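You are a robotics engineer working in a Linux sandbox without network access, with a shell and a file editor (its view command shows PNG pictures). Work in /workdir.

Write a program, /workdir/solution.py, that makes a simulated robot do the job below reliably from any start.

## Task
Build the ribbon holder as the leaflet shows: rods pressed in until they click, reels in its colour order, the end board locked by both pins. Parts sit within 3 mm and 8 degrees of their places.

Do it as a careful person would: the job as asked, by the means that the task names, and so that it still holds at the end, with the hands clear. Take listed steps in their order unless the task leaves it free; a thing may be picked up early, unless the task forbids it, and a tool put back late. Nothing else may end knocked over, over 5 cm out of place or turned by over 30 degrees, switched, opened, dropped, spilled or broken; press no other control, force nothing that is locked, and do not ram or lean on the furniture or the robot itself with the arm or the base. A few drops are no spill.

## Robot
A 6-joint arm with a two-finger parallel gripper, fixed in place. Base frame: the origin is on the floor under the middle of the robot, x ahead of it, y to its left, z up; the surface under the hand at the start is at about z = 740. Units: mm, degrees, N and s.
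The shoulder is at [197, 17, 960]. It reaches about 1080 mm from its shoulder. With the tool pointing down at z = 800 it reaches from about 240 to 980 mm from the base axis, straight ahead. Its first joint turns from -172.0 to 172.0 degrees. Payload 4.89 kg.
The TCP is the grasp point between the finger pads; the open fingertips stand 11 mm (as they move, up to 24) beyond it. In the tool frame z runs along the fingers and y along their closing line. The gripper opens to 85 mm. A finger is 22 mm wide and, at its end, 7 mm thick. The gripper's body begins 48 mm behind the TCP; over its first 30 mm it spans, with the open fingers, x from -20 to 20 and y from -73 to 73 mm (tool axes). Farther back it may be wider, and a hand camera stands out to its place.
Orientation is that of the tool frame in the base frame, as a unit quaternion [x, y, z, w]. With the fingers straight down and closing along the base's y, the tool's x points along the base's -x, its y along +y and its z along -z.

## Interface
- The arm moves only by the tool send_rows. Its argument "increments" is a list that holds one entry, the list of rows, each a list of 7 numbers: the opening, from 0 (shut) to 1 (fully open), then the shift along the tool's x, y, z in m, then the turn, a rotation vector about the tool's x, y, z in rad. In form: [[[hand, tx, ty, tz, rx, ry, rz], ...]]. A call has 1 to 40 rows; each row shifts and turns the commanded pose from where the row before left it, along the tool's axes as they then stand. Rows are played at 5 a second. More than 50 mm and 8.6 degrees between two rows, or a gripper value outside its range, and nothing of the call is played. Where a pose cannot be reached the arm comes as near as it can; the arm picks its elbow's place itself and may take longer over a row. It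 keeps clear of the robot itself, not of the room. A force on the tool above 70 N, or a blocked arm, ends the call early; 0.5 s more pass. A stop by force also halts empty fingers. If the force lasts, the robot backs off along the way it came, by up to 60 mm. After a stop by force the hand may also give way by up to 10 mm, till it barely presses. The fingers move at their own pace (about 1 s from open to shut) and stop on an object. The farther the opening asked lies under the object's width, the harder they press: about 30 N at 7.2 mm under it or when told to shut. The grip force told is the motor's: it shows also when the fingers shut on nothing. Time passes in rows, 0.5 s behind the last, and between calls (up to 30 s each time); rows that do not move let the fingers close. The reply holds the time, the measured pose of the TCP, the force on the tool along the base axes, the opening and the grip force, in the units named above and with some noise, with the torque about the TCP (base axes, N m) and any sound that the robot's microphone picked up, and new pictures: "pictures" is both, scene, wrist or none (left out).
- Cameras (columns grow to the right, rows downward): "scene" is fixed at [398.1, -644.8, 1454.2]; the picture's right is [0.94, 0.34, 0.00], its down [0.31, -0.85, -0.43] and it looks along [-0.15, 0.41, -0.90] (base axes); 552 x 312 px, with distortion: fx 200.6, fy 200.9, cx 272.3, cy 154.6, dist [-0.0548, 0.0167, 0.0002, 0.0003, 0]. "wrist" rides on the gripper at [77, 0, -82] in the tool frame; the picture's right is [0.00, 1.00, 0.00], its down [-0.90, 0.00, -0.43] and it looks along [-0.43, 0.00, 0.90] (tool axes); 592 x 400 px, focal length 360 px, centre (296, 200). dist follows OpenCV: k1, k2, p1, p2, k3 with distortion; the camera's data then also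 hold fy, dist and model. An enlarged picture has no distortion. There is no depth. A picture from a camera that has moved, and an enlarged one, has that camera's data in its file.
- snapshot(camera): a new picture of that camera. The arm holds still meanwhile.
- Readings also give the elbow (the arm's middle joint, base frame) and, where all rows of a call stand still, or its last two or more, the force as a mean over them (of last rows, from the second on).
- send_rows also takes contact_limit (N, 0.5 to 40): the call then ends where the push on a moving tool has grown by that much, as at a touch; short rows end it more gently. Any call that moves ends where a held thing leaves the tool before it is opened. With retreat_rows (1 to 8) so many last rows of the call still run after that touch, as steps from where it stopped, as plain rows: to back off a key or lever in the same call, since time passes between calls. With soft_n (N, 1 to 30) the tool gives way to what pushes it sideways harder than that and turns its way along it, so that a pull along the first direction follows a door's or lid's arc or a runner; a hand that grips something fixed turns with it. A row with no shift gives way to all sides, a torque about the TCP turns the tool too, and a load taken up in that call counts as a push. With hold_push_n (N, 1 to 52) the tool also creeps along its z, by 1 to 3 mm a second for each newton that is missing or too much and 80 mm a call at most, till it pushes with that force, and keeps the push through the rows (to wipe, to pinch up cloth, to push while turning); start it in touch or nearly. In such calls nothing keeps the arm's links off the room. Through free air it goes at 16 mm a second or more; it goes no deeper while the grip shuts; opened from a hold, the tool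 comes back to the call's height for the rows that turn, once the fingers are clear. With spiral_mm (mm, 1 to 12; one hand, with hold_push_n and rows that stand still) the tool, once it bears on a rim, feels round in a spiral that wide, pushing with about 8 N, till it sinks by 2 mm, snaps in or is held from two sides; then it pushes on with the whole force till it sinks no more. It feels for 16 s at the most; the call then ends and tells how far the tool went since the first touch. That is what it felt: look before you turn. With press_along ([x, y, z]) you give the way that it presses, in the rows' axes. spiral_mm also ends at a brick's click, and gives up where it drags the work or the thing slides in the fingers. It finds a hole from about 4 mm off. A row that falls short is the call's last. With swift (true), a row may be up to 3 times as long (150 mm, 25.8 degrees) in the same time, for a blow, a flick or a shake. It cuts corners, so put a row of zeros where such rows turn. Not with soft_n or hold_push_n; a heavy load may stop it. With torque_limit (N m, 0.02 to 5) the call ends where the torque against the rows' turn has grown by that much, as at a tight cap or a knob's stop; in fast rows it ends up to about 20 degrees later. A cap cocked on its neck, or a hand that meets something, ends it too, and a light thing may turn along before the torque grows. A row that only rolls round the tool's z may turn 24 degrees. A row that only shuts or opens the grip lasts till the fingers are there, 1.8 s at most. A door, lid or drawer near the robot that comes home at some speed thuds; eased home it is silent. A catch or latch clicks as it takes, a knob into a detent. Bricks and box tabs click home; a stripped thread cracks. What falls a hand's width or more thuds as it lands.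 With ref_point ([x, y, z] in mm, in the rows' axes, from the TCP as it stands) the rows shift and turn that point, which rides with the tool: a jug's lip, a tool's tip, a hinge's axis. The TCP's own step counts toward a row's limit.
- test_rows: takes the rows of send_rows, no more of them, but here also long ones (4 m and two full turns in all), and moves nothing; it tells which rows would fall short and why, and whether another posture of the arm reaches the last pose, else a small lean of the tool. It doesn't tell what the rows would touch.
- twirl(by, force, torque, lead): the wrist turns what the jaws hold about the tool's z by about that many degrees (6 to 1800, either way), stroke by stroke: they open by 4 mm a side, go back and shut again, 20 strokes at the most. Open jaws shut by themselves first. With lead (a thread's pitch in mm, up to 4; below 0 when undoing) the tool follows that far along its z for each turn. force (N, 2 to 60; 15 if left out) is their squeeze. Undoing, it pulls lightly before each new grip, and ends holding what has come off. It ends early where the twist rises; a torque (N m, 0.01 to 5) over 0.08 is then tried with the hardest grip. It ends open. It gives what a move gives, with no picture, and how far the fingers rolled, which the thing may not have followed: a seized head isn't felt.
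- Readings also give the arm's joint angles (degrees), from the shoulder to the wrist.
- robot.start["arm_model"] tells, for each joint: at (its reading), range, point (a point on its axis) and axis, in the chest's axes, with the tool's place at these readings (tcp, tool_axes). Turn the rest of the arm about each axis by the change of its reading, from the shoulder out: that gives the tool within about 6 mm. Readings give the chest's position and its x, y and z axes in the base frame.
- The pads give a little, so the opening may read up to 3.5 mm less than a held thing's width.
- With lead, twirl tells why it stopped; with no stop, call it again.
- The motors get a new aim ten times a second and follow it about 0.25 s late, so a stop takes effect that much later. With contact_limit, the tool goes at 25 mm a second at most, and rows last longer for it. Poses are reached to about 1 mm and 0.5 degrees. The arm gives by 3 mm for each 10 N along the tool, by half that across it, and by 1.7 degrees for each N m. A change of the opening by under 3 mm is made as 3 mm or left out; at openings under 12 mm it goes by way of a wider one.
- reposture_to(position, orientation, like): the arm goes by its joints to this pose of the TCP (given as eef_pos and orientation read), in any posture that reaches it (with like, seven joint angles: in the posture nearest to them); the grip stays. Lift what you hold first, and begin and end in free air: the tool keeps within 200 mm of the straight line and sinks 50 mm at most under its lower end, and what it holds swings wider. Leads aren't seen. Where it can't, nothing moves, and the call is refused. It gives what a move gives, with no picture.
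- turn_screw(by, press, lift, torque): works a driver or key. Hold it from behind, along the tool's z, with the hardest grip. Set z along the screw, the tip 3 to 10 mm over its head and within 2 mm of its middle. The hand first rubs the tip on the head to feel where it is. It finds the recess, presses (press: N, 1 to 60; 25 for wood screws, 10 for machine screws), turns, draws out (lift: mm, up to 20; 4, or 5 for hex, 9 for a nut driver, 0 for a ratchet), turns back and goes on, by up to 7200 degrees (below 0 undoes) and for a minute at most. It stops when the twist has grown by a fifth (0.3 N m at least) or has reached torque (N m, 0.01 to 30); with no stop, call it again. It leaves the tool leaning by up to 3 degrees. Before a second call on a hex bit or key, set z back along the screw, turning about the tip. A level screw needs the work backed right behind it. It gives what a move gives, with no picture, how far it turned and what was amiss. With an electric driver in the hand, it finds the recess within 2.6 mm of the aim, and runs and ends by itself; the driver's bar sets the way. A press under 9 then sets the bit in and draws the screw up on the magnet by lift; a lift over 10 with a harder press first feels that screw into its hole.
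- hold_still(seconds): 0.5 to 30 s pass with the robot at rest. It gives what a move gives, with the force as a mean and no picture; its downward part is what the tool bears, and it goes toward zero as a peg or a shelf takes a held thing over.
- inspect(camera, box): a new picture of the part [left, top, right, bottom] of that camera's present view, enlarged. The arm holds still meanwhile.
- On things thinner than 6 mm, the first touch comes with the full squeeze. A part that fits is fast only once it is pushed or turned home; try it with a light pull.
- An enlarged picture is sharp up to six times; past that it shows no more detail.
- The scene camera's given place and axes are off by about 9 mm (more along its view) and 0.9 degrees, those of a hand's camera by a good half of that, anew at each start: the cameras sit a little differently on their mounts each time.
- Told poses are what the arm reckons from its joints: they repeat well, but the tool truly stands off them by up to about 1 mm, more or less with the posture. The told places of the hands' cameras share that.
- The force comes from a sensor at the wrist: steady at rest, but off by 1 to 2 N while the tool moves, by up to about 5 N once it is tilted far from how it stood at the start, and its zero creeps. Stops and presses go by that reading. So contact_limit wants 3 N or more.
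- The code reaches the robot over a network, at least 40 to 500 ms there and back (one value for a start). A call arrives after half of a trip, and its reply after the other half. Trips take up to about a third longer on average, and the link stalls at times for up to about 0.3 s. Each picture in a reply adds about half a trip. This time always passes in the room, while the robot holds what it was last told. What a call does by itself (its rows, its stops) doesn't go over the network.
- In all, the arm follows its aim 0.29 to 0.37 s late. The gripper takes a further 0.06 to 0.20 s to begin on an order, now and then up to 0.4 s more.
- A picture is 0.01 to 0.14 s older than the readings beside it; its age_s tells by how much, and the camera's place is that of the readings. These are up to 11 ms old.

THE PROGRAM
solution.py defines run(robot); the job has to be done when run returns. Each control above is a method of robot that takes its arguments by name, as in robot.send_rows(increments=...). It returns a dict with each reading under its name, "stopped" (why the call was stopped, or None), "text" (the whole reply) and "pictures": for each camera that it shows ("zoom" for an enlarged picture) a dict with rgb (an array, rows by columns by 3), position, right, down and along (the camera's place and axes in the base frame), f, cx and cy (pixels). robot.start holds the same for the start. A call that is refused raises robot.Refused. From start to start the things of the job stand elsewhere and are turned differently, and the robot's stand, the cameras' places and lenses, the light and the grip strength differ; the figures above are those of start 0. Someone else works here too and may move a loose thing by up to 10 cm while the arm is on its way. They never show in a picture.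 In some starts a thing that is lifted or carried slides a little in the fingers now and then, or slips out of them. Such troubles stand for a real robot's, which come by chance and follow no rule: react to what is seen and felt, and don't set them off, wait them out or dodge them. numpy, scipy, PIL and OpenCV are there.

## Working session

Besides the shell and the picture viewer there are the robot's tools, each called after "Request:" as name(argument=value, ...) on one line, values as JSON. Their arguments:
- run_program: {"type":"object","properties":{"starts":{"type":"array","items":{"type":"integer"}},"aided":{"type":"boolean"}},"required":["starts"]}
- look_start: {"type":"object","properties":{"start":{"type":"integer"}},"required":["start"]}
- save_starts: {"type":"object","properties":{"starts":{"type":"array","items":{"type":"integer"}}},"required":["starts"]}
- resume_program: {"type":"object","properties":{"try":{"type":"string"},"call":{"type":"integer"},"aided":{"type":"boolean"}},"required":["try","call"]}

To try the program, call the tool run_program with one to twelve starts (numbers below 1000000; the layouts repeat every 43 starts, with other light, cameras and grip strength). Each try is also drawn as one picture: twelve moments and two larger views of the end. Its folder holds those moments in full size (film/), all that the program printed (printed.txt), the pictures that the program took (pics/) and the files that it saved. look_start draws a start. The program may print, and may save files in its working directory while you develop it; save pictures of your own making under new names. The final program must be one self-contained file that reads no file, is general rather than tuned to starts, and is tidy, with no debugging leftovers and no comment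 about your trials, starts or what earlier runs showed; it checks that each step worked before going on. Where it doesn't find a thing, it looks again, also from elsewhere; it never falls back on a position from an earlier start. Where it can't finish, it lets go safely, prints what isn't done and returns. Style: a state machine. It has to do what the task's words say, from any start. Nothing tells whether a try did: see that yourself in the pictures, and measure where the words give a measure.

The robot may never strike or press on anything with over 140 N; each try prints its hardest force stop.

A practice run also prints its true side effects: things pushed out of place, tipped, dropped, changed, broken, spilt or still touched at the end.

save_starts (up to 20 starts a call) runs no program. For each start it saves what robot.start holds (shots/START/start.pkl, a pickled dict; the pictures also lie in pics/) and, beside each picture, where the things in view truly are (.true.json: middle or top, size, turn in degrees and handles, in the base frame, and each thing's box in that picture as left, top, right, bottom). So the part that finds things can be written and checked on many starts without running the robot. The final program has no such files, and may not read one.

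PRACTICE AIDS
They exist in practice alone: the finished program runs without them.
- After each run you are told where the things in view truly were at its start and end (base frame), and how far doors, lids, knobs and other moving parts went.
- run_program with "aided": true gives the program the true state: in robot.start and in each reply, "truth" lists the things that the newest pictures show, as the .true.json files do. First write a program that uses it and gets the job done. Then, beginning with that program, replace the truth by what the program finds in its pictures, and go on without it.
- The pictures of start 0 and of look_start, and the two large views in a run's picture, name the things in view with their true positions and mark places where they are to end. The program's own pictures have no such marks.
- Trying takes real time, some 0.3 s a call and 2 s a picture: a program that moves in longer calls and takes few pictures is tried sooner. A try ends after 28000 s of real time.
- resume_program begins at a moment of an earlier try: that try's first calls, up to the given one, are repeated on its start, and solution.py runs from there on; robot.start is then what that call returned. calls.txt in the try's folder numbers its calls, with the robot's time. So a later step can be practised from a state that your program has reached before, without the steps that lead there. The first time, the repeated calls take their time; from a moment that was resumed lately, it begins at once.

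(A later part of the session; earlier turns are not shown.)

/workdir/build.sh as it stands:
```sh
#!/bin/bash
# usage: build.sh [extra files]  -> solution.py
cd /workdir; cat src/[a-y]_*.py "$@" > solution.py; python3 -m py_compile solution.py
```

View /workdir/tmp/ih1.png

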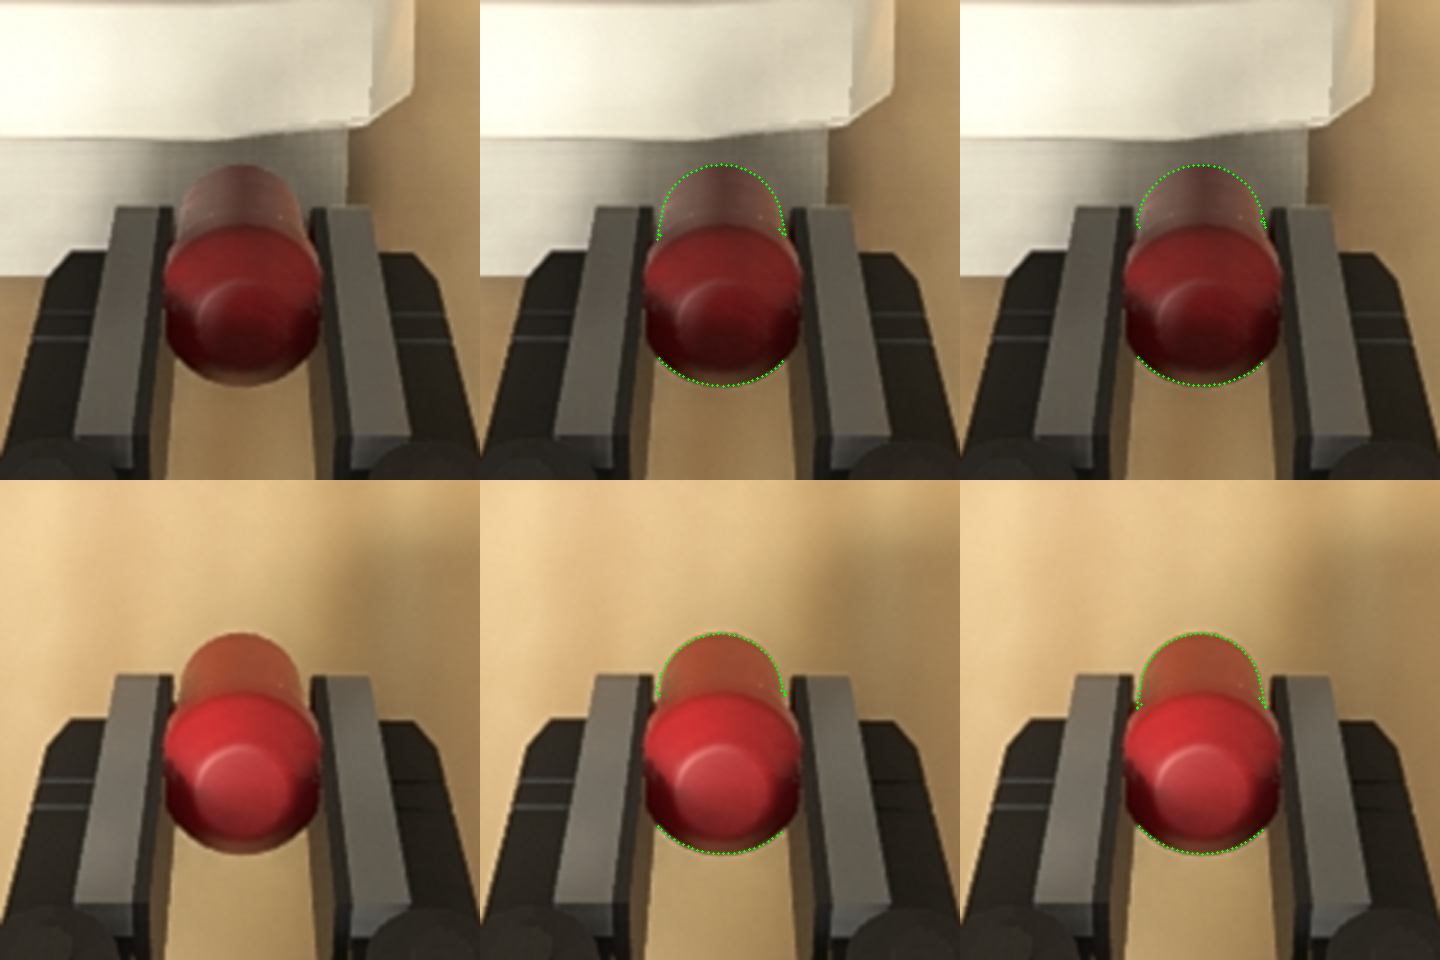

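```bash
cd /workdir && cp -r src src_v6 2>/dev/null; ./build.sh && wc -l solution.py && awk 'length>125' solution.py | wc -l && python3 -m py_compile solution.py && grep -n -i -E "truth|open\(|pickle|json|imwrite|\.save|start [0-9]|trial|debug|TODO|earlier run" solution.py; python3 -m pyflakes solution.py 2>&1 | head; ls runs | tail -3
```

```text
2046 solution.py
0
python3.13: No module named pyflakes
036_start176
036_start177
036_start178
```

```bash
cd /workdir && sed -n 1,520p solution.py
```

```text
"""Builds the ribbon holder as its leaflet shows: two rods, seven reels, the end board and two pins.

All things are found by fitting their shapes to pictures of the hand camera. Each part is looked at
before it is taken, measured in the fingers before it is put in, and looked at again in its place.
Units are mm, degrees and N. The class Job, at the end, is the state machine.
"""
from functools import lru_cache
from itertools import chain, islice, product

import cv2
import numpy as np
from scipy.ndimage import distance_transform_edt
from scipy.spatial.transform import Rotation

UP = np.array([0.0, 0.0, 1.0])
TABLE_Z = 740.0


# ---------------------------------------------------------------- geometry

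def unit(v):
    v = np.asarray(v, float)
    return v / np.maximum(np.linalg.norm(v, axis=-1, keepdims=True), 1e-12)


def turn(rotvec):
    return Rotation.from_rotvec(rotvec).as_matrix()


def rotvec_of(R):
    return Rotation.from_matrix(R).as_rotvec()


def rot_x(deg):
    c, s = np.cos(np.radians(deg)), np.sin(np.radians(deg))
    return np.array([[1, 0, 0], [0, c, -s], [0, s, c]])


def rot_y(deg):
    c, s = np.cos(np.radians(deg)), np.sin(np.radians(deg))
    return np.array([[c, 0, s], [0, 1, 0], [-s, 0, c]])


def rot_z(deg):
    c, s = np.cos(np.radians(deg)), np.sin(np.radians(deg))
    return np.array([[c, -s, 0], [s, c, 0], [0, 0, 1]])


def wrap(deg):
    return (deg + 180.0) % 360.0 - 180.0


def heading(v):
    return np.degrees(np.arctan2(v[1], v[0]))


def angle_between(a, b):
    return np.degrees(np.arccos(np.clip(unit(a) @ unit(b), -1, 1)))


def squared(axis, toward):
    """Axes with x along axis and z as near to toward as can be."""
    y = unit(np.cross(toward, axis))
    return np.c_[axis, y, np.cross(axis, y)]


def grid(*axes):
    return np.stack(np.meshgrid(*axes, indexing="ij"), -1).reshape(-1, len(axes)).astype(float)


class Pose:
    """A rigid frame: origin p and axes R (as columns)."""

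    def __init__(self, p=(0, 0, 0), R=None):
        self.p = np.array(p, float)
        self.R = np.eye(3) if R is None else np.array(R, float)

    def __mul__(self, other):
        return Pose(self.p + self.R @ other.p, self.R @ other.R)

    def inv(self):
        return Pose(-self.R.T @ self.p, self.R.T)

    def at(self, points):
        return np.asarray(points, float) @ self.R.T + self.p

    def local(self, points):
        return (np.asarray(points, float) - self.p) @ self.R

    def shifted(self, shift):
        return Pose(self.p + shift, self.R)

    def toward(self, other, share):
        return Pose(self.p + share * (other.p - self.p), self.R @ turn(share * rotvec_of(self.R.T @ other.R)))

    def gap(self, other):
        """Distance and angle to another pose."""
        return np.linalg.norm(other.p - self.p), np.degrees(np.linalg.norm(rotvec_of(self.R.T @ other.R)))

    def near(self, other, distance, angle):
        return bool(np.all(np.less_equal(self.gap(other), (distance, angle))))


class Box:
    def __init__(self, low, high):
        self.middle, self.half = np.add(high, low) / 2.0, np.subtract(high, low) / 2.0

    def distance(self, points):
        q = np.abs(points - self.middle) - self.half
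        return np.linalg.norm(np.maximum(q, 0), axis=-1) + np.minimum(q.max(-1), 0)

    def corners(self):
        return self.middle + self.half * grid((-1, 1), (-1, 1), (-1, 1))


class Drum:
    """A cylinder round the x axis."""

    def __init__(self, start, end, radius):
        self.middle, self.half, self.radius = (start + end) / 2.0, (end - start) / 2.0, radius

    def distance(self, points):
        a = np.abs(points[..., 0] - self.middle) - self.half
        b = np.hypot(points[..., 1], points[..., 2]) - self.radius
        return np.hypot(np.maximum(a, 0), np.maximum(b, 0)) + np.minimum(np.maximum(a, b), 0)

    def corners(self):
        side, t = grid((-1, 1), np.arange(16) * np.pi / 8).T
        return np.c_[self.middle + side * self.half, self.radius * np.cos(t), self.radius * np.sin(t)]


class Tube(Drum):
    """A cylinder with a bore."""

    def __init__(self, start, end, radius, bore):
        super().__init__(start, end, radius)
        self.bore = bore

    def distance(self, points):
        return np.maximum(super().distance(points), self.bore - np.hypot(points[..., 1], points[..., 2]))


class Wedge:
    """A convex outline in y and z, drawn out along x to either side."""

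    def __init__(self, outline, half):
        self.outline, self.half = np.array(outline, float), half
        self.normals = unit((np.roll(self.outline, -1, 0) - self.outline)[:, ::-1] * (1, -1))

    def distance(self, points):
        a = np.abs(points[..., 0]) - self.half
        b = (points[..., 1:] @ self.normals.T - (self.outline * self.normals).sum(1)).max(-1)
        return np.hypot(np.maximum(a, 0), np.maximum(b, 0)) + np.minimum(np.maximum(a, b), 0)

    def corners(self):
        return np.array([(x, y, z) for x in (-self.half, self.half) for y, z in self.outline])


class Body:
    """Solids placed in the room."""

    def __init__(self, solids, pose):
        self.solids, self.pose = solids, pose
        corners = pose.at(np.concatenate([solid.corners() for solid in solids]))
        self.low, self.high = corners.min(0) - 1, corners.max(0) + 1

    def distance(self, points):
        points = self.pose.local(points)
        return np.min([solid.distance(points) for solid in self.solids], axis=0)


def distance_to(bodies, points, limit=30.0):
    """The distance of each point to the nearest body, told up to the limit."""
    flat = points.reshape(-1, 3)
    nearest = np.full(len(flat), limit)
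    if len(flat):
        low, high = flat.min(0) - limit, flat.max(0) + limit
        for body in bodies:
            if np.all(body.low < high) and np.all(body.high > low):
                near = np.all((flat > body.low - limit) & (flat < body.high + limit), 1)
                nearest[near] = np.minimum(nearest[near], body.distance(flat[near]))
    return nearest.reshape(points.shape[:-1])


# ---------------------------------------------------------------- the parts
# Holder frame: the origin is on the table under the middle of the upright's inner face,
# x runs along the rods to their free ends and z points up. Round parts lie along their x.

PLATE_TOP, PLATE_END, HALF_WIDTH, UPRIGHT_TOP = 14.0, 156.0, 78.0, 86.0
ROD_Y, ROD_Z, ROD_END = 38.0, 52.0, 124.0
PIN_X, PIN_Y = 127.0, 62.0
BOARD_X = 111.4
BOARD_OUTLINE = np.array([(-78, -36), (78, -36), (78, 16), (72, 30), (58, 36), (-58, 36), (-72, 30), (-78, 16)], float)

# The leaflet's steps 3 to 9: colour, width, side of the holder, middle along the rod.
REELS = (("purple", 34, 1, 17.3), ("orange", 34, 1, 52.3), ("pink", 34, 1, 87.3),
         ("red", 25, -1, 13.0), ("yellow", 25, -1, 39.3), ("green", 25, -1, 65.6), ("blue", 25, -1, 91.9))

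SMOOTH, CREASE, RIM = 0, 1, 2


def lathe(profile, creases=(), sides=48):
    """Edges of a turned part, as rows (start, end, normal on either side, outward, kind)."""
    t = np.linspace(0, 2 * np.pi, sides + 1)
    ring = np.c_[0 * t, np.cos(t), np.sin(t)]
    radial, axis = unit(ring[:-1] + ring[1:]), np.array([1.0, 0, 0])
    normals = [unit((r0 - r1) * axis + (x1 - x0) * radial) for (x0, r0), (x1, r1) in zip(profile, profile[1:])]
    edges = []
    for k, (x, r) in enumerate(profile[:-1]):
        here, there = x * axis + r * ring, profile[k + 1][0] * axis + profile[k + 1][1] * ring
        for i in range(sides):
            n = normals[k][i]
            edges.append((here[i], there[i], normals[k][i - 1], n, n, SMOOTH))
            if k > 0:
                m = normals[k - 1][i]
                edges.append((here[i], here[i + 1], m, n, m + n, CREASE if k in creases else SMOOTH))
    return edges


def prism(outline, start, end, skip=lambda a, b: False):
    """Edges of a board whose outline in y and z is drawn out along x."""
    axis, edges = np.array([1.0, 0, 0]), []
    corners = np.c_[np.zeros(len(outline)), outline]
    sides = np.roll(corners, -1, 0) - corners
    normals = unit(np.cross(sides, axis))
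    for i, corner in enumerate(corners):
        n, m = normals[i], normals[i - 1]
        edges.append((corner + start * axis, corner + end * axis, m, n, m + n, CREASE))
        for x, face in ((start, -axis), (end, axis)):
            edges.append((corner + x * axis, corner + sides[i] + x * axis, face, n, face + n, CREASE))
    return [edge for edge in edges if not skip(edge[0], edge[1])]


def rim(centre, normal, radius, kind=RIM, sides=24):
    """Edges round a hole in a flat face."""
    normal = np.array(normal, float)
    a = np.array([0.0, 1, 0])
    t = np.linspace(0, 2 * np.pi, sides + 1)[:, None]
    ring = radius * (np.cos(t) * a + np.sin(t) * np.cross(normal, a))
    return [(centre + p, centre + q, normal, normal, -p, kind) for p, q in zip(ring, ring[1:])]


def skin(start, end, radius, woven):
    """Spots over a cylinder's faces and wall: points, normals, areas and whether each is ribbon."""
    spots, axis = [], np.array([1.0, 0, 0])
    for t in np.arange(16) * np.pi / 8:
        out = np.array([0, np.cos(t), np.sin(t)])
        for x, side in ((start, -1), (end, 1)):
            spots += [(x * axis + share * radius * out, side * axis, radius / 4, 0) for share in (0.5, 0.85)]
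        for x in np.linspace(start + 3, end - 3, 4):
            spots.append((x * axis + 0.95 * radius * out, out, (end - start) / 4, woven))
    return [np.array(column) for column in zip(*spots)]


class Shape:
    """What a thing looks like (edges and colour) and the room that it takes (solids)."""

    def __init__(self, kind, colour, edges, solids, skin=None, edge_colour=None):
        self.kind, self.colour, self.solids, self.skin = kind, colour, solids, skin
        self.edge_colour, self.close_up = edge_colour or colour, self
        self.start, self.end, self.left, self.right, self.outward, self.style = (
            np.array(column, float) for column in zip(*edges))
        self.corners = np.unique(np.round(np.r_[self.start, self.end], 2), axis=0)
        self.extremes = np.concatenate([solid.corners() for solid in solids])
        self.radius = self.corners[:, 1].max()

    def at(self, pose):
        return Body(self.solids, pose)

    def bottom(self, pose):
        return pose.at(self.extremes)[:, 2].min()


def holder_shape():
    plate = np.array([(-78, 0), (78, 0), (78, PLATE_TOP), (-78, PLATE_TOP)], float)
    edges = prism(plate, 0, PLATE_END, lambda a, b: a[0] == b[0] == 0)
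    edges += prism(BOARD_OUTLINE + (0, 50), -18, 0, lambda a, b: a[2] == b[2] == PLATE_TOP)
    for side in (-1, 1):
        edges += rim((PIN_X, side * PIN_Y, PLATE_TOP), UP, 6.05) + rim((0, side * ROD_Y, ROD_Z), (1, 0, 0), 6.7)
    solids = [Box((-18, -78, 0), (PLATE_END, 78, PLATE_TOP)), Box((-18, -78, 0), (0, 78, 66)),
              Box((-18, -70, 0), (0, 70, 80)), Box((-18, -58, 0), (0, 58, UPRIGHT_TOP)),
              Box((42, -101, 0), (66, 101, 4))]
    return Shape("holder", "white", edges, solids)


def board_shape():
    edges = prism(BOARD_OUTLINE, -6, 6)
    for x, y in grid((-6, 6), (-ROD_Y, ROD_Y)):
        edges += rim((x, y, 2), (np.sign(x), 0, 0), 9.0)
    return Shape("board", "white", edges, [Wedge(BOARD_OUTLINE, 6)])


def reel_shape(colour, width):
    """A reel. Seen close up, its bore shows a second edge, at the foot of the chamfer."""
    h = width / 2.0
    inner = h - 1.2
    edges = lathe([(-h, 0), (-h, 27), (-inner, 27), (-inner, 26.9)], (1,)) + lathe([(-inner, 25.5), (inner, 25.5)])
    edges += lathe([(inner, 26.9), (inner, 27), (h, 27), (h, 0)], (2,))
    bore = []
    for side in (-1, 1):
        edges += rim((side * h, 0, 0), (side, 0, 0), 8.5, CREASE)
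        bore += rim((side * (h - 1.5), 0, 0), (side, 0, 0), 7.0, CREASE)
    solids = [Drum(-h, h, 25.5), Drum(-h, -inner, 27), Drum(inner, h, 27)]
    hollow = [Tube(1.5 - h, h - 1.5, 25.5, 7.0), Tube(-h, -inner, 27, 8.5), Tube(inner, h, 27, 8.5)]
    shape = Shape("reel", colour, edges, solids, skin(-h, h, 27, 1))
    shape.close_up = Shape("reel", colour, edges + bore, hollow, shape.skin)
    return shape


def leaflet_shape():
    """A folded card: y points to its back, the printed side leans from its foot to the ridge."""
    outline = np.array([(-96, 0), (96, 0), RIDGE], float)
    return Shape("leaflet", "white", prism(outline, -210, 210), [Wedge(outline, 210)])


RIDGE = (30.0, 265.0)
LEAFLET = leaflet_shape()
HOLDER = holder_shape()
BOARD = board_shape()
ROD = Shape("rod", "pale wood",
            lathe([(-68.5, 0), (-68.5, 3.3), (-67.3, 4.5), (-55.5, 4.5), (-55.5, 6), (65, 6), (68.5, 4), (68.5, 0)]),
            [Drum(-67.5, -55.5, 4.5), Drum(-55.5, 65, 6), Drum(65, 68.5, 4)])
PIN = Shape("pin", "red",
            lathe([(-10.5, 0), (-10.5, 7.95), (10, 7.95), (11.3, 8.95), (17.2, 8.95), (21.5, 5), (21.5, 0)]),
            [Drum(-21.5, -10.5, 4), Drum(-10.5, 11.3, 7.95), Drum(11.3, 17.2, 8.95), Drum(17.2, 21.5, 5)],
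            skin(-10.5, 18, 8, 0), "glossy red")


# ---------------------------------------------------------------- the hand

CAMERA = Pose((77, 0, -82), np.array([[0, 1, 0], [-0.9027, 0, -0.4302], [-0.4302, 0, 0.9027]]).T)
FULL_OPENING = 85.0


def fingertip(opening):
    """How far the fingertips stand beyond the TCP."""
    return np.sqrt(57.5 ** 2 - (opening / 2 - 5.65) ** 2) - 33.0


def finger_pieces(opening):
    """The convex pieces of both fingers, each as two rectangles (half x, y from, y to, z) to loft between."""
    y, z = opening / 2.0, fingertip(opening)
    knuckle_y, knuckle_z = (np.interp(opening, (12, 54, 85), values) for values in ((58, 64, 66), (-72, -82, -93)))
    link_y, link_z = y + 7 + (6.2 - y) * 0.35, z - 44.5 + (-38.5 - z) * 0.35
    pieces = [((11, y, y + 7.5, z), (11, y, y + 7.5, z - 38)),
              ((7.5, y + 7, y + 13.5, z - 6), (12, y + 1, y + 26, z - 38)),
              ((13.5, y + 1, y + 27, z - 38), (13.5, y + 1, y + 31, z - 52)),
              ((13.5, y + 1, y + 14, z - 40), (17.5, link_y - 8, link_y + 8, link_z)),
              ((17.5, link_y - 8, link_y + 8, link_z), (19.5, 6, 21, -88)),
              ((13.5, y + 17, y + 32, z - 50), (14, knuckle_y - 8, knuckle_y + 7, knuckle_z - 5))]
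    return pieces + [tuple((h, -b, -a, z) for h, a, b, z in piece) for piece in pieces]


def loft(piece, counts):
    """Points through a lofted piece."""
    s, t, u = grid(*(np.linspace(0, 1, n) for n in counts)).T
    half, low, high, z = np.outer(piece[0], 1 - u) + np.outer(piece[1], u)
    return np.c_[half * (2 * s - 1), low + (high - low) * t, z]


@lru_cache(maxsize=64)
def hand_points(opening):
    """Points over the fingers, palm, camera and wrist, in the tool frame."""
    points = [loft(piece, (4, 2, 9) if k % 6 < 2 else (4, 2, 5)) for k, piece in enumerate(finger_pieces(opening))]
    points.append(loft(((15, -20, 20, -49), (19, -44, 44, -90)), (3, 6, 4)))
    points.append(grid((-59, -47, -35), (-18, 0, 18), (-86, -108, -130)))
    points.append(grid((-15, 0, 15), (-16, 0, 16), (0, -14, -28)) @ rot_y(-25.5).T + (77, 0, -84))
    t = np.radians(np.arange(0, 360, 20))
    for radius, z in ((38, -100), (39, -125), (46, -150), (48, -180), (62, -205), (62, -245), (62, -295)):
        points.append(np.c_[radius * np.cos(t), radius * np.sin(t), z + 0 * t])
    return np.concatenate(points)


def hand_down(yaw, pitch=0.0):
    """Tool axes with the fingers down and the camera facing the heading yaw; a pitch lowers the camera."""
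    return rot_z(yaw) @ np.diag([-1.0, 1, -1]) @ rot_y(-pitch)


# ---------------------------------------------------------------- the arm

class Kinematics:
    """Tells from the arm's model whether, and with which joint angles, a pose is reached."""

    JOINTS = [0, 1, 3, 4, 5, 6]
    SPARE = np.array([[4, 4, 14, 6, 8, 4], [4, 4, 5, 6, 8, 4]])

    def __init__(self, start):
        model = start["arm_model"]
        chest = Pose(start["chest position"], np.array(start["chest axes"], float).T)
        self.at = np.array(model["at"], float)[self.JOINTS]
        self.points = chest.at(np.array(model["point"], float)[self.JOINTS])
        self.axes = unit(np.array(model["axis"], float)[self.JOINTS] @ chest.R.T)
        self.tool = chest * Pose(model["tcp"], np.array(model["tool_axes"], float).T)
        low, high = np.array(model["range"], float)[self.JOINTS].T
        self.low, self.high = low + self.SPARE[0], high - self.SPARE[1]
        self.centre = self.points[0] * (1, 1, 0)

    def forward(self, angles):
        R, p, points, axes = np.eye(3), np.zeros(3), [], []
        for point, axis, step in zip(self.points, self.axes, turn(self.axes * np.radians(angles - self.at)[:, None])):
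            points.append(R @ point + p)
            axes.append(R @ axis)
            R, p = R @ step, p + R @ (point - step @ point)
        return Pose(p, R) * self.tool, np.array(points), np.array(axes)

    def solve(self, goal):
        """Joint angles for a tool pose, in the arm's usual posture, or None where it is out of reach."""
        swing = wrap(heading(goal.p - self.centre) - heading(self.tool.p - self.centre))
        roll = heading(goal.R[:, 1]) - heading(self.tool.R[:, 1])
        angles = self.at + (swing, 0, 0, 0, 0, swing - roll)
        for _ in range(20):
            pose, points, axes = self.forward(angles)
            error = np.r_[goal.p - pose.p, 300 * rotvec_of(goal.R @ pose.R.T)]
            if np.linalg.norm(error) < 1.0:
                angles[[0, 5]] = wrap(angles[[0, 5]])
                return angles if np.all((angles >= self.low) & (angles <= self.high)) else None
            J = np.c_[np.cross(axes, pose.p - points), 300 * axes].T
            step = np.degrees(np.linalg.solve(J.T @ J + 25 * np.eye(6), J.T @ error))
            angles += step * min(1.0, 20.0 / np.abs(step).max())
        return None

    def links(self, angles):
        """Points along the middle of the forearm and the wrist."""
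        elbow, first, second, third = self.forward(angles)[1][2:]
        return np.r_[np.linspace(elbow, first, 8), np.linspace(first, second, 4), np.linspace(second, third, 3)]


class Bumped(Exception):
    """A move through free air ended early."""


class Slipped(Exception):
    """The held part has left the fingers."""


class Arm:
    """Turns poses into rows and keeps track of the commanded pose."""

    def __init__(self, robot):
        self.robot = robot
        self.kinematics = Kinematics(robot.start)
        self.read(robot.start)
        self.aim, self.agreed = self.pose, 1
        self.opening = min(self.width, FULL_OPENING)
        self.held_width = None

    def read(self, reply):
        self.reply = reply
        self.pose = Pose(reply["eef_pos"], Rotation.from_quat(reply["orientation"]).as_matrix())
        self.width = float(reply["gripper_width"])
        self.force = np.array(reply["ft_force"], float)
        self.stopped = reply.get("stopped")
        self.heard = " ".join(line for line in reply["text"].splitlines() if line.startswith("heard"))

    def steps(self, start, goal, pace):
        distance, angle = start.gap(goal)
        count = int(np.ceil(max(distance / pace, angle / 7.5, 1e-6)))
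        return [start.toward(goal, (k + 1) / count) for k in range(count)]

    def rows(self, poses):
        rows = [np.r_[self.opening / FULL_OPENING, here.local(there.p) / 1000, rotvec_of(here.R.T @ there.R)]
                for here, there in zip([self.aim] + poses, poses)]
        return [np.round(rows, 7).tolist()]

    def allows(self, poses):
        """Asks the robot whether it can follow the poses without meeting itself."""
        poses = [pose for before, pose in zip([None] + poses, poses) if pose is not before]
        poses = [poses[k] for k in np.unique(np.linspace(len(poses) - 1, 0, 40).round().astype(int))]
        try:
            return not self.robot.test_rows(increments=self.rows(poses)).get("would fall short")
        except self.robot.Refused:
            return False

    def play(self, poses, rest=0, pictures="none", **options):
        """Sends one row for each pose. Returns False where the robot stopped early."""
        poses = list(poses) + [poses[-1]] * rest
        for first in range(0, len(poses), 40):
            batch, last = poses[first:first + 40], first + 40 >= len(poses)
            self.read(self.robot.send_rows(increments=self.rows(batch), pictures=pictures if last else "none", **options))
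            short = self.stopped or "out of reach" in self.reply["text"]
            self.aim, self.agreed = (self.pose, 1) if short else (batch[-1], self.agreed)
            if self.held_width is not None and self.width < self.held_width - 5.5:
                self.held_width = None
                raise Slipped()
            if short:
                return False
        return True

    def glide(self, poses, rest=0, pictures="none"):
        """Goes through free air."""
        if not self.play(poses, rest, pictures):
            raise Bumped()
        self.agreed += 1
        self.aim = self.aim.toward(self.pose, max(1.0 / self.agreed, 0.2) if self.aim.near(self.pose, 3, 2) else 1.0)

    def move(self, *waypoints, pace=20.0, rest=0, pictures="none"):
        """Goes through free air along straight lines, pausing at the corners."""
        poses, here = [], self.aim
        for goal in waypoints:
            poses += [here] * (2 if poses else 0) + self.steps(here, goal, pace)
            here = goal
        self.glide(poses, rest, pictures)

    def trim(self, goal):
        """Goes to goal and makes up for what the arm then stands off it."""
        self.move(goal, rest=1)
        for _ in range(2):
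            if not self.pose.near(goal, 0.4, 0.35):
                self.aim, self.agreed = self.pose, 1
                self.move(goal, rest=1)

    def swing(self, start, goal, pace):
        """Poses from start to goal that pass round the base and turn the hand the way its joint allows."""
        centre = self.kinematics.centre
        a, b = start.p - centre, goal.p - centre
        sweep = wrap(heading(b) - heading(a))
        yaw = wrap(heading(goal.R[:, 1]) - heading(start.R[:, 1]))
        first, last = self.kinematics.solve(start), self.kinematics.solve(goal)
        if first is not None and last is not None:
            allowed = (last[0] - first[0]) - (last[5] - first[5])
```

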